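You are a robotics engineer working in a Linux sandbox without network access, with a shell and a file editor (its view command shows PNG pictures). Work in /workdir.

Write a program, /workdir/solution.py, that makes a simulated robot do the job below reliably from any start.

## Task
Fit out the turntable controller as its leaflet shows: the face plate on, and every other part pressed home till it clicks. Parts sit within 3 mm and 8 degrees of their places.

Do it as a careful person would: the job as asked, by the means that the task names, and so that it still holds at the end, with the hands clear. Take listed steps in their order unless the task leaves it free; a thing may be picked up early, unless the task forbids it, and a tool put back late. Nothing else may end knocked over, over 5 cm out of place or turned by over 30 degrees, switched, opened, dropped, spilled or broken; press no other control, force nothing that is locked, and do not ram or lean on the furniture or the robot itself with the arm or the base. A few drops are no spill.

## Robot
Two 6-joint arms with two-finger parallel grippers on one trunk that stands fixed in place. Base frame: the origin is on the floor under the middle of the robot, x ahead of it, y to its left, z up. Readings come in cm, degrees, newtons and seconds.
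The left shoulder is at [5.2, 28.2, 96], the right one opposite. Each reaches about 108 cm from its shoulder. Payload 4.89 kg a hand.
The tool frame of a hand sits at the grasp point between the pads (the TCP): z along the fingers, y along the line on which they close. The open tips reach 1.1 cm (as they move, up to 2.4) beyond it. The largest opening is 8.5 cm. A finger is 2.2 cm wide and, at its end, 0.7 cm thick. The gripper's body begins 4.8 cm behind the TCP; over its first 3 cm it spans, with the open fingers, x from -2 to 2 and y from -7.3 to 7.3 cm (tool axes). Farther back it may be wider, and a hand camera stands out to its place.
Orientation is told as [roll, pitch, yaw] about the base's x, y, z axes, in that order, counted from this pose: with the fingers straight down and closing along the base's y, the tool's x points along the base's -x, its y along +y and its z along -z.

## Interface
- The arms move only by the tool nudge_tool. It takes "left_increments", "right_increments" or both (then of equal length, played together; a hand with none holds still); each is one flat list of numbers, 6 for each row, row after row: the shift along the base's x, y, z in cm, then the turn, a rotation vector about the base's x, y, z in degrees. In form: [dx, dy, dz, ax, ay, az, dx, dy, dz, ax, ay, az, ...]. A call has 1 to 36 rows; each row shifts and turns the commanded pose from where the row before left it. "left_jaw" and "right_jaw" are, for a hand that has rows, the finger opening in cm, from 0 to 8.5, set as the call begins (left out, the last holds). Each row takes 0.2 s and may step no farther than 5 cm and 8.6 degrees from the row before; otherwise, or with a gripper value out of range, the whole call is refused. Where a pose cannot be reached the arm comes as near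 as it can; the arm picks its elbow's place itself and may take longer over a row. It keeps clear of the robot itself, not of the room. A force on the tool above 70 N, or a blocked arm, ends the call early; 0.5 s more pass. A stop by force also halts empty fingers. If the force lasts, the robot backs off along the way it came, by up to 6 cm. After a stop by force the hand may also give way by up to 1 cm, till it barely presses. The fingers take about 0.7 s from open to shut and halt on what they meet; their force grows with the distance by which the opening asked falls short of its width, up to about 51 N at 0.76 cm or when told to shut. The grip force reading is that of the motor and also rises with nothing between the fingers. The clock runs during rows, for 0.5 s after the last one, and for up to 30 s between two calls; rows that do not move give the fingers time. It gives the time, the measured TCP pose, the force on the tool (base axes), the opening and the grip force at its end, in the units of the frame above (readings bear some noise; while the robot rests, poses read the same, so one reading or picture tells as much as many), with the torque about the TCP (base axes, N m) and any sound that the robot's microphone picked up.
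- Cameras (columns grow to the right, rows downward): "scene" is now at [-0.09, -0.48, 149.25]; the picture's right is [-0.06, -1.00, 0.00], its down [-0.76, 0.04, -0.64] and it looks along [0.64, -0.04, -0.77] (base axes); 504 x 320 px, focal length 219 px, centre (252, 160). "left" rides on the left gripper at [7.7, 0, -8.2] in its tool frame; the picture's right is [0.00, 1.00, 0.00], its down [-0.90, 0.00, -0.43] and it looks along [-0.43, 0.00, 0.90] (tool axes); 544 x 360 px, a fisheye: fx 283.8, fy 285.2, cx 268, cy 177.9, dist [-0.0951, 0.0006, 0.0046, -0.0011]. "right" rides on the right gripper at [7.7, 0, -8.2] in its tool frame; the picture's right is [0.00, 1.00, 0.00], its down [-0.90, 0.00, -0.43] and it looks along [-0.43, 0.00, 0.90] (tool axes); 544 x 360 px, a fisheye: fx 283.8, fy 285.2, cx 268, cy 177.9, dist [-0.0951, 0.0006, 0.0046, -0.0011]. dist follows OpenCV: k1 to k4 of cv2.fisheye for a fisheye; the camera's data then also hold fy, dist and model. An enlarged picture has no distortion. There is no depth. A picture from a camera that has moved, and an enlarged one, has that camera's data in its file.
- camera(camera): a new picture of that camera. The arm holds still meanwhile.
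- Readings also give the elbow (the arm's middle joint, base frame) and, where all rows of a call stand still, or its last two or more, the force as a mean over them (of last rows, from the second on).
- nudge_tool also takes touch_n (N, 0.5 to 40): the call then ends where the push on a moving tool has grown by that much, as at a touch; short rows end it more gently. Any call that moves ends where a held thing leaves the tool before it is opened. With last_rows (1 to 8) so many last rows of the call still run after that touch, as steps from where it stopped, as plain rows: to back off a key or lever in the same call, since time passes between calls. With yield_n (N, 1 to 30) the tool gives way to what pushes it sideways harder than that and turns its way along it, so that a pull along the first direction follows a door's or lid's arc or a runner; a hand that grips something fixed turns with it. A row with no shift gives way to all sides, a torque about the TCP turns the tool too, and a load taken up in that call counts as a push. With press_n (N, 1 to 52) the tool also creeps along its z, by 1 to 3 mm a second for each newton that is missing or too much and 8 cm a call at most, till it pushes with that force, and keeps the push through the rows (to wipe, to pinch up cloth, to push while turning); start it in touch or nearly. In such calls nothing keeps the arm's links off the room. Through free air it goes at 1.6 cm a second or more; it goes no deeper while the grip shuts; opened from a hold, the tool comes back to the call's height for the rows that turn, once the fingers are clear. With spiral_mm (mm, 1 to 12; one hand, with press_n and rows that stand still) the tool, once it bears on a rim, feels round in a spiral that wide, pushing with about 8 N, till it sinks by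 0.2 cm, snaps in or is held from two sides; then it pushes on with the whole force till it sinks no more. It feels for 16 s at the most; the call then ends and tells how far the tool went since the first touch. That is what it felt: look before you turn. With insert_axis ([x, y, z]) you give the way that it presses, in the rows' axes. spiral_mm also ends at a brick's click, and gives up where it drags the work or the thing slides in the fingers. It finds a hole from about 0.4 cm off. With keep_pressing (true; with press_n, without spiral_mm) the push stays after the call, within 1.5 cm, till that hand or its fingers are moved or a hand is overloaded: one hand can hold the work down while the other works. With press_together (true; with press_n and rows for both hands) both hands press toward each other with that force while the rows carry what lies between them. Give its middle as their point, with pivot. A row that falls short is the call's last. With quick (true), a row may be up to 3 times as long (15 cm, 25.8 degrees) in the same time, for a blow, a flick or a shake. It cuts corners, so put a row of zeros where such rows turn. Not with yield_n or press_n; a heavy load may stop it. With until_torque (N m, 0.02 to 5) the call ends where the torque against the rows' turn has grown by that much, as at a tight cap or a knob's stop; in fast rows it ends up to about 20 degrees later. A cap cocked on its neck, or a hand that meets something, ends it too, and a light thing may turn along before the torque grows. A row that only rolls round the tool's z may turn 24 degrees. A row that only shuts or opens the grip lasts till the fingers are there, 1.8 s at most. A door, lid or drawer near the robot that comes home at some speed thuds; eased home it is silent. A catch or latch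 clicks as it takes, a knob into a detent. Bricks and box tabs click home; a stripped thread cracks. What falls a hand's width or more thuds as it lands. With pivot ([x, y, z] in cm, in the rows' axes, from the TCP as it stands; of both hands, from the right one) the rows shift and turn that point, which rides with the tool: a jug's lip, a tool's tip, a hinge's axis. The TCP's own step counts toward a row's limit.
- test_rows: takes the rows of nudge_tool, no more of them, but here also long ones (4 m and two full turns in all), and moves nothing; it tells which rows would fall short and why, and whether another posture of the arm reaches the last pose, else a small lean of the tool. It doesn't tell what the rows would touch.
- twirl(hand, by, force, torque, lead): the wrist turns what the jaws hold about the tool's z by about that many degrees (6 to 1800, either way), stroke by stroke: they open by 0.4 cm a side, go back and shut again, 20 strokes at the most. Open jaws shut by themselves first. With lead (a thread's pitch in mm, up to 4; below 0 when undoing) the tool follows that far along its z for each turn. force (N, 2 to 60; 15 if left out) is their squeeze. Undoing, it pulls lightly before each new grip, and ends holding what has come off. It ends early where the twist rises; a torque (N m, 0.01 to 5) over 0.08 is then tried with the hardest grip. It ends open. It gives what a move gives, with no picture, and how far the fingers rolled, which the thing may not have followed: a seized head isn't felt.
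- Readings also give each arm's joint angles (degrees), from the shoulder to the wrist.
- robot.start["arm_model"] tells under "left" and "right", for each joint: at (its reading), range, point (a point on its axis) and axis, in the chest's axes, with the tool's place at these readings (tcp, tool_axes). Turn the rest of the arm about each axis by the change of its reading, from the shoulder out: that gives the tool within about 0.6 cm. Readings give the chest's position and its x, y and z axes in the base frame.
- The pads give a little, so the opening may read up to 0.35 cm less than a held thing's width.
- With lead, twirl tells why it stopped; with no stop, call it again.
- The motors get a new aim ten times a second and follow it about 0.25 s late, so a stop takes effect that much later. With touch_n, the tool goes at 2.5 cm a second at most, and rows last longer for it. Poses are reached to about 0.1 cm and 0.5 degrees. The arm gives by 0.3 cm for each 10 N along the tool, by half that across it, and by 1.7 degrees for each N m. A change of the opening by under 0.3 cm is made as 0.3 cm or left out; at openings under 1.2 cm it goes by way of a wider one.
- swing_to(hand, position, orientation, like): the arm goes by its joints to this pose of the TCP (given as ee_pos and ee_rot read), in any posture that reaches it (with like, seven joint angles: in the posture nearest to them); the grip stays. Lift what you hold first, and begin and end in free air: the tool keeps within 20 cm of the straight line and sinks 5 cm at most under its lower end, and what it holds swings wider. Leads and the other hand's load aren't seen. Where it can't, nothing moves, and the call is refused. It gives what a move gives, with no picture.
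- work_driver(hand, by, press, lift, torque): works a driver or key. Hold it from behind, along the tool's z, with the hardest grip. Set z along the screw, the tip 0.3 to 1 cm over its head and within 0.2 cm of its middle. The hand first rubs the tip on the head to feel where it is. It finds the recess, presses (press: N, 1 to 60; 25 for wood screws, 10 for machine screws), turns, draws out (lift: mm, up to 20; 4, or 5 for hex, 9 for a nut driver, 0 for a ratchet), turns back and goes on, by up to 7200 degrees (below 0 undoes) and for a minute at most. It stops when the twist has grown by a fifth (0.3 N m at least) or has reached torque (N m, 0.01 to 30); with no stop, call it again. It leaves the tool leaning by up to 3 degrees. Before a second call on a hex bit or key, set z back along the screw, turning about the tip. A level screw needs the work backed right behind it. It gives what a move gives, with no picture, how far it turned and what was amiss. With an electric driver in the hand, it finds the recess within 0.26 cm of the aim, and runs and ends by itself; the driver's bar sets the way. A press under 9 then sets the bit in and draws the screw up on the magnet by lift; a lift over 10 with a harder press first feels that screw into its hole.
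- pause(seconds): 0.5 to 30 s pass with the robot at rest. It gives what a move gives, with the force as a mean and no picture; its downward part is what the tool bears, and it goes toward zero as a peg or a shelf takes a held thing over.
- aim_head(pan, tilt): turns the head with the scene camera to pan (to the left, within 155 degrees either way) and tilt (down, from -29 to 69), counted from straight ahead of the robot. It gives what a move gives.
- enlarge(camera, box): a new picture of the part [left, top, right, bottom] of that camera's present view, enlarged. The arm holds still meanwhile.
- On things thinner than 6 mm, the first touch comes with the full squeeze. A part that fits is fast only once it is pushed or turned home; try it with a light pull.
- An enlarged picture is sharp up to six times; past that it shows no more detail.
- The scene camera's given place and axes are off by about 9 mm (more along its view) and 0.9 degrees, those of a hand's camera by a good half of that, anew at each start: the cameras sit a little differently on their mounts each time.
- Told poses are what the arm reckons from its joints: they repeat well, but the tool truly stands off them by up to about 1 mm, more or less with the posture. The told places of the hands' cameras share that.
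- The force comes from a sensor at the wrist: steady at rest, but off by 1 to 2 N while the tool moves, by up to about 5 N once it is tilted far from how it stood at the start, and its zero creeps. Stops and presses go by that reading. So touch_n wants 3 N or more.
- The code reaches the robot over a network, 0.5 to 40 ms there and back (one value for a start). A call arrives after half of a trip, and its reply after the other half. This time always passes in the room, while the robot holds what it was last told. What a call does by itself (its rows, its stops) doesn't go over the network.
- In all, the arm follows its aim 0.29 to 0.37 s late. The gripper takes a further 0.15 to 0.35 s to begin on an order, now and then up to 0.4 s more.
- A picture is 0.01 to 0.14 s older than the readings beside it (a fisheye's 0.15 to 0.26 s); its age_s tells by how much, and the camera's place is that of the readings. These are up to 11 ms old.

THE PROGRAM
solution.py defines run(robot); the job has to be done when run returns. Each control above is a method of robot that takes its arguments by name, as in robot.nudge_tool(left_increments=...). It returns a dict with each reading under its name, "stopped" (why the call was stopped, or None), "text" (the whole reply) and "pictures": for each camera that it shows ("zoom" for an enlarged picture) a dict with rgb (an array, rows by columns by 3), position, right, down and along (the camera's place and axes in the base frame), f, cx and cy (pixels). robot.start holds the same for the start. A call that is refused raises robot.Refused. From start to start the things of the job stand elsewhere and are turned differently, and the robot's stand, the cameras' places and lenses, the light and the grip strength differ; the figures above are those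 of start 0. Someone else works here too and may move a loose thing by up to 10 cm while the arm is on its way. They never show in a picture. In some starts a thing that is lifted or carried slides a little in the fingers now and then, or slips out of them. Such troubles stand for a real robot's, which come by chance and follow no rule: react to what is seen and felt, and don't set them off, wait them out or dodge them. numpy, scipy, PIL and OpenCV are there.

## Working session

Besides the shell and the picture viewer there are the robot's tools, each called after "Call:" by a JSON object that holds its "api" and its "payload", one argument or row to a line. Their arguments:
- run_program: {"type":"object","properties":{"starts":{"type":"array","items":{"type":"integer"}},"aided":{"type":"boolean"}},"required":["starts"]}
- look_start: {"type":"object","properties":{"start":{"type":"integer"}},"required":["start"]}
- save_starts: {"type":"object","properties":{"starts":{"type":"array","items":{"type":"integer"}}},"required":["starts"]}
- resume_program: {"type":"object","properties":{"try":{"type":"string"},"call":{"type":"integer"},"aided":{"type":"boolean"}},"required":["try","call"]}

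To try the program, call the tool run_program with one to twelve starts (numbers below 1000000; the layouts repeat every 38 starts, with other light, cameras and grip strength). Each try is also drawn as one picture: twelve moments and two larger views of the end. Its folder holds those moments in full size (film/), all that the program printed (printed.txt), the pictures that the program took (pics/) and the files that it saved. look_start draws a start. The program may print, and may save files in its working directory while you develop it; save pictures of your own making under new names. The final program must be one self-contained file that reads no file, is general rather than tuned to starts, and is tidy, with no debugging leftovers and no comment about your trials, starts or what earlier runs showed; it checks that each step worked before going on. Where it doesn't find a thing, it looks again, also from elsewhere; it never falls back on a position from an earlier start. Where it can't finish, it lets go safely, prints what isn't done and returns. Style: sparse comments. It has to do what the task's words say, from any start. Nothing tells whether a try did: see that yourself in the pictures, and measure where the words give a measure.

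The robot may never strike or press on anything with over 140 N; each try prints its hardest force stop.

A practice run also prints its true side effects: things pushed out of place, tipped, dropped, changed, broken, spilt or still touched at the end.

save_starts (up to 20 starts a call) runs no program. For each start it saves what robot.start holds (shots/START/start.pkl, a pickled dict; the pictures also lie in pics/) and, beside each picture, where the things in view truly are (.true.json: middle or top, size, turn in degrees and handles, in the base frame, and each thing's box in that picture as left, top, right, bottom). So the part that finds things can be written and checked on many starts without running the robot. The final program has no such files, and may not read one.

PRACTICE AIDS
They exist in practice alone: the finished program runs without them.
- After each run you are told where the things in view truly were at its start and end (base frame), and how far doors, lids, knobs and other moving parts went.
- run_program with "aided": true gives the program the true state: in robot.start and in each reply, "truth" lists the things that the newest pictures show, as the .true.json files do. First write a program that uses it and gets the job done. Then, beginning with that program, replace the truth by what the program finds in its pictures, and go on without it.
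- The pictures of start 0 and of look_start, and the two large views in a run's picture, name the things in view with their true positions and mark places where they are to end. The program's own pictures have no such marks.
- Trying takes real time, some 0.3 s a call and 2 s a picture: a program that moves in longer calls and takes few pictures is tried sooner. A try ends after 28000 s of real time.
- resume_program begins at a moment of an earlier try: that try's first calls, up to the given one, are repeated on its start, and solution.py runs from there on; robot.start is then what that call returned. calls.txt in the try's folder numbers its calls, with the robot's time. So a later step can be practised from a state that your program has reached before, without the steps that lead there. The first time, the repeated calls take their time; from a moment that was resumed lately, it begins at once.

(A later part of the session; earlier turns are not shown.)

Call:
{"api": "run_program", "payload": {
  "starts": [1,5,13,32],
  "aided": true
}}

```text
start 1: the program ran to its end; ended at 143 s after 84 calls; force stops 0; side effects: none; picture: runs/009_start1/film.png
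truly, at the start (base frame, cm): controller chassis middle [65.1, 0.0, 78.0], turned -45.0 degrees; face plate middle [43.5, 5.3, 75.6], turned -45.0 degrees; orange relay middle [54.2, 18.5, 76.0], turned 180.0 degrees; fuse carrier middle [88.0, -3.8, 75.3], turned -94.0 degrees; fuse carrier middle [73.4, -24.8, 75.5], turned 118.0 degrees; short terminal plug middle [49.8, 20.6, 75.5], turned -48.0 degrees; long terminal plug middle [69.8, 12.8, 75.5], turned -17.0 degrees; timer module middle [84.3, -11.3, 75.6], turned 161.0 degrees; round capacitor middle [56.8, 11.4, 76.1], turned -67.0 degrees; fluted knob middle [82.5, 3.0, 75.1], turned -49.0 degrees; fluted knob middle [68.8, -29.1, 75.3], turned -27.0 degrees; red lamp lens middle [65.1, -17.6, 75.7], turned 139.0 degrees; purple cloth middle [62.9, 36.4, 75.6], its own corners [[55.4, 46.1, 74.1], [67.6, 40.6, 74.1], [63.1, 26.2, 74.1], [59.9, 26.9, 74.1]], 26% lying open; blue work board middle [63.6, -1.4, 74.4], turned -45.0 degrees
truly, at the end (base frame, cm): controller chassis middle [65.1, 0.0, 78.0], turned -45.0 degrees; face plate middle [43.5, 5.3, 75.6], turned -45.0 degrees; orange relay middle [54.2, 18.5, 76.0], turned 180.0 degrees; fuse carrier middle [88.0, -3.8, 75.3], turned -94.0 degrees; fuse carrier middle [73.4, -24.8, 75.5], turned 118.0 degrees; short terminal plug middle [49.8, 20.6, 75.5], turned -48.0 degrees; long terminal plug middle [69.8, 12.8, 75.5], turned -17.0 degrees; timer module middle [84.3, -11.3, 75.6], turned 161.0 degrees; round capacitor middle [56.8, 11.4, 76.1], turned -67.0 degrees; fluted knob middle [82.5, 3.0, 75.1], turned -49.0 degrees; fluted knob middle [68.8, -29.1, 75.3], turned -27.0 degrees; red lamp lens middle [65.1, -17.6, 75.7], turned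 139.0 degrees

start 5: the program ran to its end; ended at 143 s after 80 calls; force stops 0; side effects: none; picture: runs/009_start5/film.png
truly, at the start (base frame, cm): controller chassis middle [74.2, -9.6, 78.0], turned -46.0 degrees; face plate middle [52.8, -3.8, 75.6], turned -46.0 degrees; orange relay middle [53.1, 5.3, 76.0], turned -23.0 degrees; fuse carrier middle [102.3, -19.2, 75.2], turned 137.0 degrees; fuse carrier middle [86.6, -34.9, 75.5], turned -62.0 degrees; short terminal plug middle [65.7, 2.8, 75.5], turned -10.0 degrees; long terminal plug middle [59.6, 2.4, 75.5], turned -26.0 degrees; timer module middle [92.9, -20.8, 75.6], turned -69.0 degrees; round capacitor middle [64.5, 15.6, 76.1], turned -168.0 degrees; fluted knob middle [80.7, -39.4, 75.7], turned -18.0 degrees; fluted knob middle [96.6, -25.3, 75.7], turned 32.0 degrees; red lamp lens middle [85.4, -29.8, 75.7], turned 29.0 degrees; purple cloth middle [73.5, 25.7, 75.6], its own corners [[66.0, 35.5, 74.1], [78.2, 30.0, 74.1], [73.7, 15.6, 74.1], [70.5, 16.3, 74.1]], 26% lying open; blue work board middle [72.8, -11.0, 74.4], turned -46.0 degrees
truly, at the end (base frame, cm): controller chassis middle [74.2, -9.6, 78.0], turned -46.0 degrees; face plate middle [52.8, -3.8, 75.6], turned -46.0 degrees; orange relay middle [53.1, 5.3, 76.0], turned -23.0 degrees; fuse carrier middle [102.3, -19.2, 75.2], turned 137.0 degrees; fuse carrier middle [86.6, -34.9, 75.5], turned -62.0 degrees; short terminal plug middle [65.7, 2.8, 75.5], turned -10.0 degrees; long terminal plug middle [59.6, 2.4, 75.5], turned -26.0 degrees; timer module middle [92.9, -20.8, 75.6], turned -69.0 degrees; round capacitor middle [64.5, 15.6, 76.1], turned -168.0 degrees; fluted knob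 middle [80.7, -39.4, 75.7], turned -18.0 degrees; fluted knob middle [96.6, -25.3, 75.7], turned 32.0 degrees; red lamp lens middle [85.4, -29.8, 75.7], turned 29.0 degrees

start 13: the program ran to its end; ended at 143 s after 82 calls; force stops 0; side effects: none; picture: runs/009_start13/film.png
truly, at the start (base frame, cm): controller chassis middle [78.8, -2.1, 78.0], turned -142.0 degrees; face plate middle [56.9, -2.2, 75.6], turned -44.0 degrees; orange relay middle [62.1, 0.6, 76.0], turned -8.0 degrees; fuse carrier middle [86.2, -27.7, 75.5], turned 27.0 degrees; fuse carrier middle [85.5, -38.7, 74.6], turned 136.0 degrees; short terminal plug middle [62.9, 11.7, 75.5], turned 50.0 degrees; long terminal plug middle [67.4, -12.0, 75.5], turned -38.0 degrees; timer module middle [92.1, -33.0, 75.6], turned -103.0 degrees; round capacitor middle [68.5, 7.2, 76.1], turned 72.0 degrees; fluted knob middle [85.7, -22.0, 75.7], turned 90.0 degrees; fluted knob middle [98.7, -10.1, 75.7], turned -60.0 degrees; red lamp lens middle [95.2, -1.6, 74.8], turned 162.0 degrees; purple cloth middle [77.1, 29.3, 75.6], its own corners [[69.6, 39.0, 74.1], [81.7, 33.5, 74.1], [77.2, 19.2, 74.1], [74.1, 19.8, 74.1]], 26% lying open
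truly, at the end (base frame, cm): controller chassis middle [78.8, -2.1, 78.0], turned -142.0 degrees; face plate middle [56.9, -2.2, 75.6], turned -44.0 degrees; orange relay middle [62.1, 0.6, 76.0], turned -8.0 degrees; fuse carrier middle [86.2, -27.7, 75.5], turned 27.0 degrees; fuse carrier middle [85.5, -38.7, 74.6], turned 136.0 degrees; short terminal plug middle [62.9, 11.7, 75.5], turned 50.0 degrees; long terminal plug middle [67.4, -12.0, 75.5], turned -38.0 degrees; timer module middle [92.1, -33.0, 75.6], turned -103.0 degrees; round capacitor middle [68.5, 7.2, 76.1], turned 72.0 degrees; fluted knob middle [85.7, -22.0, 75.7], turned 90.0 degrees; fluted knob middle [98.7, -10.1, 75.7], turned -60.0 degrees; red lamp lens middle [95.2, -1.6, 74.8], turned 162.0 degrees
short right 1.181525484717099 None

start 32: the program ran to its end; ended at 144 s after 78 calls; force stops 0; side effects: none; picture: runs/009_start32/film.png
truly, at the start (base frame, cm): controller chassis middle [44.7, -42.2, 78.0], turned -91.0 degrees; face plate middle [33.5, -23.0, 75.6], turned -91.0 degrees; orange relay middle [33.0, -36.9, 76.0], turned 101.0 degrees; fuse carrier middle [39.7, -62.6, 75.5], turned 120.0 degrees; fuse carrier middle [36.9, -68.1, 75.5], turned 70.0 degrees; short terminal plug middle [41.4, -14.3, 75.5], turned 162.0 degrees; long terminal plug middle [52.8, -22.7, 75.5], turned 148.0 degrees; timer module middle [28.7, -56.6, 75.6], turned 77.0 degrees; round capacitor middle [57.6, -32.3, 76.1], turned -67.0 degrees; fluted knob middle [43.4, -57.2, 75.7], turned -35.0 degrees; fluted knob middle [49.8, -60.6, 75.7], turned 88.0 degrees; red lamp lens middle [55.9, -68.2, 75.7], turned 37.0 degrees; blue work board middle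 [42.7, -42.1, 74.4], turned -91.0 degrees; controller leaflet middle [75.1, -48.9, 87.3], turned -97.0 degrees; purple cloth middle [70.2, -13.8, 75.6], its own corners [[71.8, -1.6, 74.1], [76.5, -14.1, 74.1], [63.2, -21.1, 74.1], [61.4, -18.3, 74.1]], 26% lying open; cross coupler middle [59.5, -93.5, 75.3], turned -45.0 degrees
truly, at the end (base frame, cm): controller chassis middle [44.7, -42.2, 78.0], turned -91.0 degrees; face plate middle [33.5, -23.0, 75.6], turned -91.0 degrees; orange relay middle [33.0, -36.9, 76.0], turned 101.0 degrees; fuse carrier middle [39.7, -62.6, 75.5], turned 120.0 degrees; fuse carrier middle [36.9, -68.1, 75.5], turned 70.0 degrees; short terminal plug middle [41.4, -14.3, 75.5], turned 162.0 degrees; long terminal plug middle [52.8, -22.7, 75.5], turned 148.0 degrees; timer module middle [28.7, -56.6, 75.6], turned 77.0 degrees; round capacitor middle [57.6, -32.3, 76.1], turned -67.0 degrees; fluted knob middle [43.4, -57.2, 75.7], turned -35.0 degrees; fluted knob middle [49.8, -60.6, 75.7], turned 88.0 degrees; red lamp lens middle [55.9, -68.2, 75.7], turned 37.0 degrees
short left 4.980505855448999 None
```

```bash
ls /workdir/runs; df -h /workdir | tail -1; free -g | head -2
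```

```text
002_start1
004_start0
005_start0
006_start0
007_start1
008_start16
009_start1
009_start13
009_start32
009_start5
/dev/vda        252G  1.8G   80G   3% /
               total        used        free      shared  buff/cache   available
Mem:               3           0           3           0           0           3
```

```bash
cd /workdir && ls && wc -l src/*.py && cat src/a_head.py src/b_shape.py src/c_view.py
```

```text
build.py
core.py
dev.py
g.pkl
g2.pkl
g3.pkl
g4.pkl
lib0.py
mont.py
pics
runs
shots
solution.py
src
start0
t1.py
t2.py
t3.py
t4.py
t5.py
t6.py
t7.py
tab.py
x_data.py
x_run.py
   63 src/a_head.py
  111 src/b_shape.py
  122 src/c_view.py
   97 src/d_models.py
   74 src/e_arm.py
   89 src/f_room.py
  556 total
"""Fits out the turntable controller: finds each part, stands it up, and presses it home."""
import cv2
import numpy as np
from scipy.spatial.transform import Rotation

X, Y, Z = np.eye(3)


# ---------------------------------------------------------------- poses

def unit(v):
    v = np.asarray(v, float)
    return v / np.maximum(np.linalg.norm(v, axis=-1, keepdims=True), 1e-12)


def turn(axis, degrees):
    return cv2.Rodrigues(unit(axis) * np.radians(degrees))[0]


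def pose(R=None, p=(0, 0, 0)):
    T = np.eye(4)
    T[:3, :3] = np.eye(3) if R is None else R
    T[:3, 3] = p
    return T


def inverse(T):
    return pose(T[:3, :3].T, -T[:3, :3].T @ T[:3, 3])


def carry(T, points):
    return np.asarray(points, float) @ T[:3, :3].T + T[:3, 3]


def shifted(T, by):
    return pose(T[:3, :3], T[:3, 3] + by)


def turn_between(A, B):
    """Rotation vector, in degrees about the base's axes, from pose A to pose B."""
    return Rotation.from_matrix(B[:3, :3] @ A[:3, :3].T).as_rotvec(degrees=True)


def angle(a, b):
    return np.degrees(np.arccos(np.clip(unit(a) @ unit(b), -1, 1)))


def swing(a, b):
    """The least rotation that takes direction a to direction b."""
    axis = np.cross(a, b)
    if np.linalg.norm(axis) < 1e-9:
        axis = np.cross(a, X if abs(unit(a)[0]) < 0.9 else Y)
    return turn(axis, angle(a, b))


def heading(T):
    return np.degrees(np.arctan2(T[1, 0], T[0, 0]))


def spaced(a, b, step):
    n = max(1, int(round(abs(b - a) / step)))
    return a + (b - a) * (np.arange(n) + 0.5) / n


# ---------------------------------------------------------------- shapes

class Shape:
    """Edge samples to match in pictures, and convex solids that hide what lies behind them.

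    A sample holds a point, its tangent, the normals of its two faces, the edge's rounding,
    and whether it also shows as a crease when both faces are in view.
    """

    def __init__(self, step=0.2):
        self.step = step
        self.rows = np.zeros((0, 14))
        self.solids = []
        self.corners = []

    def add(self, points, tangent, a, b, rounding=0.0, crease=True):
        n = len(points)
        columns = [np.broadcast_to(v, (n, 3)) for v in (points, tangent, a, b)]
        self.rows = np.vstack([self.rows, np.hstack(columns + [np.tile([rounding, crease], (n, 1))])])
        return self

    def line(self, p, q, a, b=None, rounding=0.0, crease=True):
        p, q = np.array(p, float), np.array(q, float)
        length = np.linalg.norm(q - p)
        points = p + np.outer(spaced(0, length, self.step), unit(q - p))
        return self.add(points, unit(q - p), a, a if b is None else b, rounding, crease)

    def frame(self, middle, size, a, b=None, rounding=0.0):
        """A level rectangle; its face normals are given as (outward, upward)."""
        b = a if b is None else b
        for out, along in ((X, Y), (-X, Y), (Y, X), (-Y, X)):
            mid = np.array(middle) + out * (np.abs(out[:2]) @ size / 2 - rounding)
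            half = along * (along[:2] @ size / 2 - rounding)
            self.line(mid - half, mid + half, unit(a[0] * out + a[1] * Z), unit(b[0] * out + b[1] * Z), rounding)
        return self

    def ring(self, middle, radius, a, b=None, rounding=0.0, crease=True):
        """A level circle; its face normals are given as (outward, upward)."""
        b = a if b is None else b
        t = spaced(0, 2 * np.pi, min(0.4, self.step / radius))
        out = np.stack([np.cos(t), np.sin(t), 0 * t], 1)
        return self.add(np.array(middle) + (radius - rounding) * out, np.cross(Z, out),
                        unit(a[0] * out + a[1] * Z), unit(b[0] * out + b[1] * Z), rounding, crease)

    def block(self, xy, size, low, high, rounding=0.0, under=True):
        x, y = xy
        self.frame((x, y, high - rounding), size, (1, 0), (0, 1), rounding)
        if under:
            self.frame((x, y, low + rounding), size, (1, 0), (0, -1), rounding)
        for i in (-1, 1):
            for j in (-1, 1):
                c = (x + i * (size[0] / 2 - rounding), y + j * (size[1] / 2 - rounding))
                self.line((*c, low + rounding), (*c, high - rounding), i * X, j * Y, rounding)
        return self.solid_box((x, y, (low + high) / 2), (*size, high - low), rounding / 2)

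    def rod(self, xy, radius, low, high, rounding=0.0):
        """The two side outlines of an upright cylinder."""
        axis = np.array([(*xy, z) for z in spaced(low + rounding, high - rounding, self.step)])
        for side in (Z, -Z):
            self.add(axis, side, 0 * Z, 0 * Z, radius)
        t = np.arange(16) * np.pi / 8
        out = np.stack([np.cos(t), np.sin(t), 0 * t], 1)
        reach = out[:, :2] @ xy + 0.97 * radius - rounding / 2 - 0.02
        caps = [[0, 0, 1, high - rounding / 2 - 0.02], [0, 0, -1, -low - rounding / 2 - 0.02]]
        self.solids.append(np.vstack([np.column_stack([out, reach]), caps]))
        self.corners.append(np.vstack([radius * out + (*xy, z) for z in (low, high)]))
        return self

    def solid_box(self, middle, size, shrink=0.0):
        normals = np.vstack([np.eye(3), -np.eye(3)])
        half = np.array(size) / 2
        self.solids.append(np.column_stack([normals, normals @ middle + np.tile(half, 2) - shrink - 0.02]))
        self.corners.append(middle + half * np.array([(i, j, k) for i in (-1, 1) for j in (-1, 1) for k in (-1, 1)]))
        return self

    def placed(self, T):
        """The solids as they stand at pose T."""
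        return [np.column_stack([s[:, :3] @ T[:3, :3].T, s[:, 3] + s[:, :3] @ T[:3, :3].T @ T[:3, 3]])
                for s in self.solids]

    def outline(self, eye):
        """The edges that face an eye at this point: rows, points, tangents, and which are contours."""
        P, T, A, B = (self.rows[:, i:i + 3] for i in (0, 3, 6, 9))
        rounding, crease = self.rows[:, 12], self.rows[:, 13] > 0
        ray = unit(P - eye)
        a, b = -(A * ray).sum(1), -(B * ray).sum(1)
        round_side = ~A.any(1)
        contour = ((a > 0) != (b > 0)) | round_side
        across = unit(np.cross(T, ray))
        across[(across * (A + B)).sum(1) < 0] *= -1
        points = P + rounding[:, None] * np.where(contour[:, None], across, unit(A + B))
        keep = (contour | (crease & (np.minimum(a, b) > 0.05))) & (np.abs((T * ray).sum(1)) < 0.95)
        rows = np.flatnonzero(keep)
        rows = rows[~hidden(points[rows], eye, self.solids)]
        return rows, points[rows], across[rows], contour[rows]


def hidden(points, eye, solids):
    """Which points have one of the solids between them and the eye."""
    out = np.zeros(len(points), bool)
    ray = eye - points
    for s in solids:
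        slope = ray @ s[:, :3].T
        slope[np.abs(slope) < 1e-9] = 1e-9
        t = (s[:, 3] - points @ s[:, :3].T) / slope
        enter = np.where(slope < 0, t, 0).max(1)
        leave = np.where(slope > 0, t, 1).min(1)
        out |= np.maximum(enter, 0) < np.minimum(leave, 1)
    return out


# ---------------------------------------------------------------- matching shapes to pictures

def told_camera(picture):
    axes = np.column_stack([picture["right"], picture["down"], picture["along"]])
    return pose(Rotation.from_matrix(axes).as_matrix(), picture["position"])


class View:
    """An undistorted picture, where it was taken from, and the solids that block it."""

    def __init__(self, picture, correction=np.eye(4), blockers=()):
        self.rgb = np.ascontiguousarray(picture["rgb"])
        self.soft = cv2.GaussianBlur(self.rgb.astype(np.float32), (0, 0), 0.9)
        self.f = picture["f"]
        self.centre = np.array([picture["cx"], picture["cy"]]) - 0.5
        self.size = np.array(self.rgb.shape[1::-1])
        self.T = told_camera(picture) @ correction
        self.blockers = list(blockers)

    @property
    def eye(self):
        return self.T[:3, 3]

    def local(self, points):
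        return (np.asarray(points, float) - self.eye) @ self.T[:3, :3]

    def project(self, points):
        q = self.local(points)
        return self.centre + self.f * q[..., :2] / np.maximum(q[..., 2:], 1e-3)

    def rays(self, pixels):
        q = (np.asarray(pixels, float) - self.centre) / self.f
        return unit(np.concatenate([q, np.ones_like(q[..., :1])], -1) @ self.T[:3, :3].T)

    def on_level(self, pixels, z):
        d = self.rays(pixels)
        return self.eye + d * (z - self.eye[2]) / np.minimum(d[..., 2:], -1e-3)

    def shows(self, pixels, border=3):
        return ((pixels > border) & (pixels < self.size - 1 - border)).all(-1)

    def scale(self, point):
        return self.f / max(self.local(point)[2], 1.0)

    def sample(self, pixels, image=None):
        px = np.asarray(pixels, np.float32)
        return cv2.remap(self.soft if image is None else image, px[..., 0], px[..., 1],
                         cv2.INTER_LINEAR, borderMode=cv2.BORDER_REPLICATE)


class Edges:
    """A shape's visible edges in one view, with the picture's contrast across each."""

    def __init__(self, shape, T, view, reach, judge=None):
        rows, points, across, contour = shape.outline(carry(inverse(T), view.eye))
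        world = carry(T, points)
        pixels = view.project(world)
        keep = view.shows(pixels) & ~hidden(world, view.eye, view.blockers)
        self.view, self.rows, self.points = view, rows[keep], points[keep]
        self.contour, self.pixels = contour[keep], pixels[keep]
        if not keep.any():
            return
        ray = unit(world[keep] - view.eye)
        out = across[keep] @ T[:3, :3].T
        along = view.project(world[keep] + 0.01 * np.cross(ray, out)) - self.pixels
        self.normal = unit(along[:, ::-1] * [1, -1])
        self.normal[((view.project(world[keep] + 0.01 * out) - self.pixels) * self.normal).sum(1) < 0] *= -1
        stride = max(1.0, reach / 14)
        steps = np.arange(-int(reach / stride) - 2, int(reach / stride) + 3) * stride
        line = self.pixels[:, None] + steps[None, :, None] * self.normal[:, None]
        side = 2.0 * self.normal[:, None, ::-1] * [1, -1]
        colour = (view.sample(line - side) + view.sample(line) + view.sample(line + side)) / 3
        change = np.linalg.norm(colour[:, 2:] - colour[:, :-2], axis=2)
        change /= np.sqrt(colour[:, 1:-1].mean(2) / 128 + 0.1)
        low, mid, high = change[:, :-2], change[:, 1:-1], change[:, 2:]
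        peak = (mid > low) & (mid >= high) & view.shows(line[:, 2:-2], 1)
        self.offset = steps[2:-2] + stride * 0.5 * (low - high) / np.minimum(low - 2 * mid + high, -1e-6) * peak
        self.strength = peak * mid ** 2 / (mid ** 2 + 14.0 ** 2)
        if judge:
            self.strength *= judge(self, colour)

    def pull(self, pixels, sigma):
        """For edges now at these pixels: the way to the likeliest match, and how sure it is."""
        gap = self.offset - ((pixels - self.pixels) * self.normal).sum(1)[:, None]
        weight = self.strength * np.exp(-0.5 * (gap / sigma) ** 2)
        total = weight.sum(1)
        return (weight * gap).sum(1) / (total + 1e-9), total / (total + 0.25), weight.max(1)


def match(shape, T, views, sigmas, give=(2.0, 20.0), anchor=None, judge=None):
    """Moves pose T till the shape's edges lie on the pictures' edges.

    sigmas: the search widths in cm, round by round. give: how far the pose may stray from the
    anchor, in cm and degrees (one value each, or one for each of the base's axes).
    Returns the pose and the share of its edges that the pictures bear out.
    """
    anchor = T if anchor is None else anchor
    stiffness = 1 / np.concatenate([np.broadcast_to(give[0], 3), np.radians(np.broadcast_to(give[1], 3))]) ** 2
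    support = []
    for sigma in sigmas:
        widths = [max(sigma * v.scale(T[:3, 3]), 0.9) for v in views]
        found = [(Edges(shape, T, v, 2.5 * w + 1, judge), w) for v, w in zip(views, widths)]
        for _ in range(3):
            stray = np.concatenate([anchor[:3, 3] - T[:3, 3], np.radians(turn_between(T, anchor))])
            H, g, support = np.diag(stiffness), stiffness * stray, []
            for edges, width in found:
                if not len(edges.rows):
                    continue
                view, world = edges.view, carry(T, edges.points)
                gap, sure, best = edges.pull(view.project(world), width)
                q = view.local(world)
                slope = np.column_stack([edges.normal, -(edges.normal * q[:, :2]).sum(1) / q[:, 2]])
                slope = (slope * view.f / q[:, 2:]) @ view.T[:3, :3].T
                J = np.hstack([slope, np.cross(world - T[:3, 3], slope)])
                w = sure / (2 * width) ** 2
                H, g = H + (J.T * w) @ J, g + J.T @ (w * gap)
                support.append(best)
            d = np.linalg.solve(H, g)
            T = pose(cv2.Rodrigues(d[3:])[0] @ T[:3, :3], T[:3, 3] + d[:3])
    return T, float(np.concatenate(support).mean()) if support else 0.0
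```

```bash
cd /workdir && cat src/d_models.py src/e_arm.py src/f_room.py
```

```text
# ---------------------------------------------------------------- the kit, in cm

PCB, RIM, SHOULDER = 2.8, 3.6, 4.55
BORES = {"relay": ((-7.4, 4.6), (2.46, 1.82)), "fuse 1": ((2.2, 4.6), (2.26, 0.91)),
         "fuse 2": ((6.8, 4.6), (2.26, 0.91)), "short": ((-7.4, 0.4), (1.58, 1.06)),
         "long": ((-2.2, 0.4), (3.10, 1.06)), "timer": ((5.0, 0.4), (4.26, 1.16))}
CAP_RING, SHAFTS, LAMP = (-2.6, 4.6), ((-6.2, -4.6), (-0.4, -4.6)), (6.2, -4.6)


def chassis_shape():
    s = Shape(0.35)
    s.frame((0, 0, PCB - 0.31), (21, 14.4), (1, 0), (0, 1), 0.15)
    s.rows[:, 13] = 0
    s.frame((0, 0, PCB), (20.4, 13.8), (1, 0), (0, 1))
    s.solid_box((0, 0, PCB / 2), (21, 14.4, PCB), 0.3)
    s.step = 0.2
    for (x, y), bore in BORES.values():
        outer = np.add(bore, 0.64)
        s.frame((x, y, RIM), outer, (1, 0), (0, 1))
        s.frame((x, y, RIM - 0.1), bore, (0, 1))
        s.solid_box((x, y, (PCB + RIM - 0.1) / 2), (*outer, RIM - 0.1 - PCB))
    s.ring((*CAP_RING, RIM), 1.535, (1, 0), (0, 1)).ring((*CAP_RING, RIM), 1.26, (0, 1))
    s.solid_box((*CAP_RING, PCB + 0.35), (2.6, 2.6, 0.7))
    for xy in SHAFTS + (LAMP,):
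        s.ring((*xy, SHOULDER), 0.94, (1, 0), (0, 1)).rod(xy, 0.94, PCB, SHOULDER)
    for xy in SHAFTS:
        s.ring((*xy, 6.05), 0.3, (1, 0), (1, 1), crease=False).rod(xy, 0.3, 4.95, 6.05)
        s.rod(xy, 0.46, SHOULDER, 4.95)
    return s.ring((*LAMP, 5.55), 0.52, (1, 0), (1, 1)).rod(LAMP, 0.52, SHOULDER, 5.55)


CHASSIS = chassis_shape()


class Kind:
    """A kind of part. Its frame has the origin under its foot and z up, as it sits when fitted."""

    def __init__(self, colour, shape, size, grip, round=False):
        self.colour, self.shape, self.size = colour, shape, np.array(size, float)
        self.grip, self.round = grip, round
        self.middle = np.array([0, 0, size[2] / 2])
        self.corners = np.vstack(shape.corners)
        self.radius = np.linalg.norm(self.corners - self.middle, axis=1).max()


def plug_in(colour, size, foot):
    s = Shape(0.15).block((0, 0), size[:2], 0.82, size[2], 0.05)
    s.frame((0, 0, 0), np.subtract(foot, 0.16), (1, -0.4), (0, -1))
    for i in (-1, 1):
        for j in (-1, 1):
            xy = (i * foot[0] / 2, j * foot[1] / 2)
            s.line((*xy, 0.2), (*xy, 0.8), i * X, j * Y)
    s.solid_box((0, 0, 0.45), (*foot, 0.9), 0.07)
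    return Kind(colour, s, size, (0.85, size[2]))


def capacitor():
    s = Shape(0.15).rod((0, 0), 1.24, 0, 3.9, 0.15)
    s.ring((0, 0, 3.74), 1.24, (1, 0), (0, 1), 0.16, False).ring((0, 0, 3.9), 0.99, (0, 1))
    s.ring((0, 0, 0), 1.12, (1, -1), (0, -1)).ring((0, 0, 0.15), 1.24, (1, 0), (1, -1), crease=False)
    return Kind("purple", s, (2.48, 2.48, 3.9), (0.9, 3.75), True)


def knob():
    s = Shape(0.12).rod((0, 0), 1.08, 0, 1.2).rod((0, 0), 1.01, 1.1, 1.6, 0.15)
    s.ring((0, 0, 1.44), 1.01, (1, 0), (0, 1), 0.16, False).ring((0, 0, 1.6), 0.76, (0, 1))
    s.ring((0, 0, 0), 1.08, (1, 0), (0, -1))
    return Kind("black", s, (2.18, 2.18, 1.6), (0, 1.25), True)


def lens():
    s = Shape(0.12).rod((0, 0), 0.84, 0, 0.95).ring((0, 0, 0), 0.84, (1, 0), (0, -1))
    for a in np.radians(np.arange(5, 90, 10)):
        normals = [(np.cos(b) / 0.84, np.sin(b) / 0.68) for b in (a - 0.087, a + 0.087)]
        s.ring((0, 0, 0.95 + 0.68 * np.sin(a)), 0.84 * np.cos(a), *normals, crease=False)
    s.corners.append(s.rows[s.rows[:, 2] > 1.1, :3][::3])
    return Kind("red", s, (1.68, 1.68, 1.62), (0, 1.05), True)


def face_plate():
    s = Shape(0.3).frame((0, 0, 1.5), (19.2, 4), (1, 0), (0, 1)).solid_box((0, 0, 0.75), (19.2, 4, 1.5))
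    for j in (-1, 1):
        s.line((-9.6, 2 * j, 0), (9.6, 2 * j, 0), j * Y)
    s.step = 0.1
    for (x, _), radius in zip(SHAFTS + (LAMP,), (0.48, 0.48, 0.545)):
        s.ring((x, 0, 1.5), radius, (0, 1))
    return Kind("white", s, (19.2, 4, 1.5), (0, 1.5))


KINDS = {"relay": plug_in("orange", (2.8, 2.2, 4.2), (2.4, 1.76)),
         "capacitor": capacitor(),
         "fuse carrier": plug_in("black", (2.6, 1.2, 2.4), (2.2, 0.84)),
         "short plug": plug_in("green", (1.72, 1.3, 2.39), (1.52, 1.0)),
         "long plug": plug_in("green", (3.22, 1.3, 2.39), (3.04, 1.0)),
         "timer": plug_in("blue", (4.6, 1.5, 3.0), (4.2, 1.1)),
         "face plate": face_plate(), "knob": knob(), "lens": lens()}

# ---------------------------------------------------------------- the arms

DOWN = np.diag([-1.0, 1.0, -1.0])
MIRROR = np.diag([1.0, -1.0, 1.0, 1.0])
BASE = np.array([6.0, -42.0, 96.0])
UPPER, FORE, WRIST, SIDE, HAND = 42.5, 39.2, 10.0, 13.4, 24.2
CAMERA = pose(np.array([[0, 1, 0], [-0.9029, 0, -0.4297], [-0.4297, 0, 0.9029]]).T, (7.7, 0, -8.15))
OPEN = 8.5


def tip_reach(opening):
    """How far the finger tips stand beyond the TCP."""
    return np.sqrt(5.75 ** 2 - (opening / 2 - 0.55) ** 2) - 3.3


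def upright(yaw, lean=0.0):
    """Fingers down and the camera facing along yaw; a positive lean raises the camera."""
    return turn(Z, yaw) @ turn(Y, lean) @ DOWN


class Posture:
    """The joints that put a hand at pose T. The left arm mirrors the right one."""

    def __init__(self, side, T):
        flip = MIRROR if side == "left" else np.eye(4)
        T = flip @ T @ flip
        x, z = T[:3, 0], T[:3, 2]
        centre = T[:3, 3] - HAND * z - BASE
        self.pan = np.arctan2(centre[1], centre[0]) - np.arcsin(SIDE / max(np.hypot(*centre[:2]), SIDE))
        out = np.array([np.cos(self.pan), np.sin(self.pan), 0])
        across = np.array([-out[1], out[0], 0])
        pitch, bend = np.arctan2(z @ out, -z[2]), -np.arcsin(np.clip(z @ across, -1, 1))
        link = np.cos(pitch) * out + np.sin(pitch) * Z
        roll = np.arctan2(link @ T[:3, 1], -link @ x)
        self.wrist = np.degrees([pitch, bend, roll])
        far, high = centre @ out - WRIST * np.cos(pitch), centre[2] - WRIST * np.sin(pitch)
        self.stretch = np.hypot(far, high)
        elbow = np.arccos(np.clip((self.stretch ** 2 - UPPER ** 2 - FORE ** 2) / (2 * UPPER * FORE), -1, 1))
        lift = np.arctan2(far, high) - np.arctan2(FORE * np.sin(elbow), UPPER + FORE * np.cos(elbow))
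        self.ok = 27 < self.stretch < UPPER + FORE - 0.6 and abs(self.wrist[2]) < 170 and abs(self.wrist[1]) < 70
        joints = [UPPER * (np.sin(lift) * out + np.cos(lift) * Z), far * out + high * Z, centre]
        self.elbow, self.knuckle, self.centre = (carry(flip, BASE + j) for j in joints)
        self.across = flip[:3, :3] @ across


def pose_for(side, position, wrist):
    """The hand's pose at this position with the wrist's pitch, bend and roll as given."""
    flip = MIRROR if side == "left" else np.eye(4)
    local = turn(Y, -wrist[0]) @ turn(X, -wrist[1]) @ DOWN @ turn(Z, wrist[2])
    T = pose(DOWN, flip[:3, :3] @ position)
    for _ in range(6):
        T[:3, :3] = turn(Z, np.degrees(Posture("right", T).pan)) @ local
    return flip @ T @ flip


def glide(side, A, B, step=4.0, swivel=7.5):
    """Poses from A to B: a straight line, with the wrist's joints turning evenly."""
    a, b = Posture(side, A).wrist, Posture(side, B).wrist
    n = max(np.linalg.norm(B[:3, 3] - A[:3, 3]) / step, np.linalg.norm(b - a) / swivel,
            np.linalg.norm(turn_between(A, B)) / swivel, 1)
    shares = np.linspace(0, 1, int(np.ceil(n)) + 1)[1:-1]
    return [pose_for(side, A[:3, 3] + s * (B[:3, 3] - A[:3, 3]), a + s * (b - a)) for s in shares] + [B]


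def rows_along(start, poses):
    rows = []
    for T in poses:
        row = np.concatenate([T[:3, 3] - start[:3, 3], turn_between(start, T)])
        n = int(max(np.linalg.norm(row[:3]) / 4.8, np.linalg.norm(row[3:]) / 8.4)) + 1
        rows += [row / n] * n
        start = T
    return rows


# ---------------------------------------------------------------- keeping clear

def box(middle, size, T=np.eye(4)):
    """A box as one row: its middle, half sizes and axes, for a frame at pose T."""
    return np.concatenate([carry(T, middle), np.array(size) / 2, T[:3, :3].T.ravel()])[None]


def between(low, high, T=np.eye(4)):
    return box(np.add(low, high) / 2, np.abs(np.subtract(high, low)), T)


def moved(boxes, T):
    axes = boxes[:, 6:].reshape(-1, 3, 3) @ T[:3, :3].T
    return np.hstack([carry(T, boxes[:, :3]), boxes[:, 3:6], axes.reshape(-1, 9)])


def as_solids(boxes):
    axes = boxes[:, 6:].reshape(-1, 3, 3)
    return [np.column_stack([np.vstack([a, -a]), np.concatenate([a @ b[:3], -a @ b[:3]]) + np.tile(b[3:6], 2)])
            for a, b in zip(axes, boxes)]


def clearance(A, B, shifts=np.zeros((1, 3)), enough=3.0):
    """The least gap between boxes A and boxes B, for each shift of A; negative where they overlap."""
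    a, b = A[:, 6:].reshape(-1, 3, 3), B[:, 6:].reshape(-1, 3, 3)
    span_a = (np.abs(a) * A[:, 3:6, None]).sum(1) + np.ptp(shifts, axis=0) / 2 + enough
    span_b = (np.abs(b) * B[:, 3:6, None]).sum(1)
    apart = A[:, None, :3] + (shifts.min(0) + shifts.max(0)) / 2 - B[None, :, :3]
    i, j = np.nonzero((np.abs(apart) < span_a[:, None] + span_b[None]).all(2))
    if not len(i):
        return np.full(len(shifts), enough)
    a, b = a[i], b[j]
    axes = np.concatenate([a, b, np.cross(a[:, :, None], b[:, None]).reshape(-1, 9, 3)], 1)
    length = np.linalg.norm(axes, axis=2)
    axes = axes / np.maximum(length, 0.05)[..., None]
    radius = (np.abs(axes @ a.transpose(0, 2, 1)) * A[i, None, 3:6]).sum(2)
    radius += (np.abs(axes @ b.transpose(0, 2, 1)) * B[j, None, 3:6]).sum(2) + 99 * (length < 0.05)
    offset = axes @ (A[i, :3] - B[j, :3])[..., None] + axes @ shifts.T
    return np.minimum((np.abs(offset) - radius[..., None]).max(1).min(0), enough)


def finger_boxes(opening):
    y, tip = opening / 2, tip_reach(opening)
    return np.vstack([between((-x, side * (y + inner), tip - top), (x, side * (y + outer), tip - end))
                      for side in (-1, 1) for x, inner, outer, top, end in (
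                          (1.1, 0, 0.68, 3.75, 0), (0.75, 0.6, 1.35, 4, 0.55),
                          (1.95, 0.1, 1.45, 7.5, 3.85), (1.4, 1, 3.4, 7.5, 4.4))])


HAND_BODY = np.vstack([between((-2, -7.5, -10.3), (2, 7.5, -4.8)), between((-3.8, -3.8, -19), (3.8, 3.8, -8.8)),
                       between((-5.9, -1.8, -12.7), (-3.4, 1.8, -8.4)), between((3.7, -1, -13.2), (7, 1, -10.5)),
                       box((0, 0, -1.9), (2.9, 2.9, 3.3), CAMERA), between((-4.5, -4.5, -30), (4.5, 4.5, -19))])


def beam(p, q, width):
    return box((0, 0, 0), (width, width, np.linalg.norm(q - p) + width), pose(swing(Z, unit(q - p)), (p + q) / 2))


def body_boxes(side, T):
    """All of a hand at pose T but its fingers, with the wrist and the forearm."""
    arm = Posture(side, T)
    bend = arm.knuckle + SIDE * arm.across
    return np.vstack([moved(HAND_BODY, T), beam(bend, arm.centre, 9), beam(arm.knuckle, bend, 9),
                      beam(arm.elbow, arm.knuckle, 9)])


def part_boxes(kind, T):
    if not kind.round:
        return box(kind.middle, kind.size, T)
    size = kind.size * (1, 0.42, 1)
    return np.vstack([box(kind.middle, size, T @ pose(turn(Z, a))) for a in (0, 45, 90, 135)])


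def chassis_boxes(T):
    boxes = [box((0, 0, PCB / 2), (21, 14.4, PCB), T), box((*CAP_RING, PCB), (2.9, 2.9, 1.6), T)]
    boxes += [box((*xy, PCB), (*np.add(bore, 0.64), 1.6), T) for xy, bore in BORES.values()]
    boxes += [box((*xy, PCB), (1.8, 1.8, 3.5), T) for xy in SHAFTS + (LAMP,)]
    boxes += [box((*xy, 5), (0.7, 0.7, 2.3), T) for xy in SHAFTS] + [box((*LAMP, 5), (1, 1, 1.3), T)]
    return np.vstack(boxes)


BOARD_SIZE = (62.0, 30.0, 0.9)
SHEET = pose(turn(X, -27), (0, -9.65, 0))


def leaflet_boxes(T):
    return np.vstack([between((-21, 0, 0), (21, 6, 29.8), T @ SHEET), between((-21, -3, 0), (21, 9.7, 13), T)])
```

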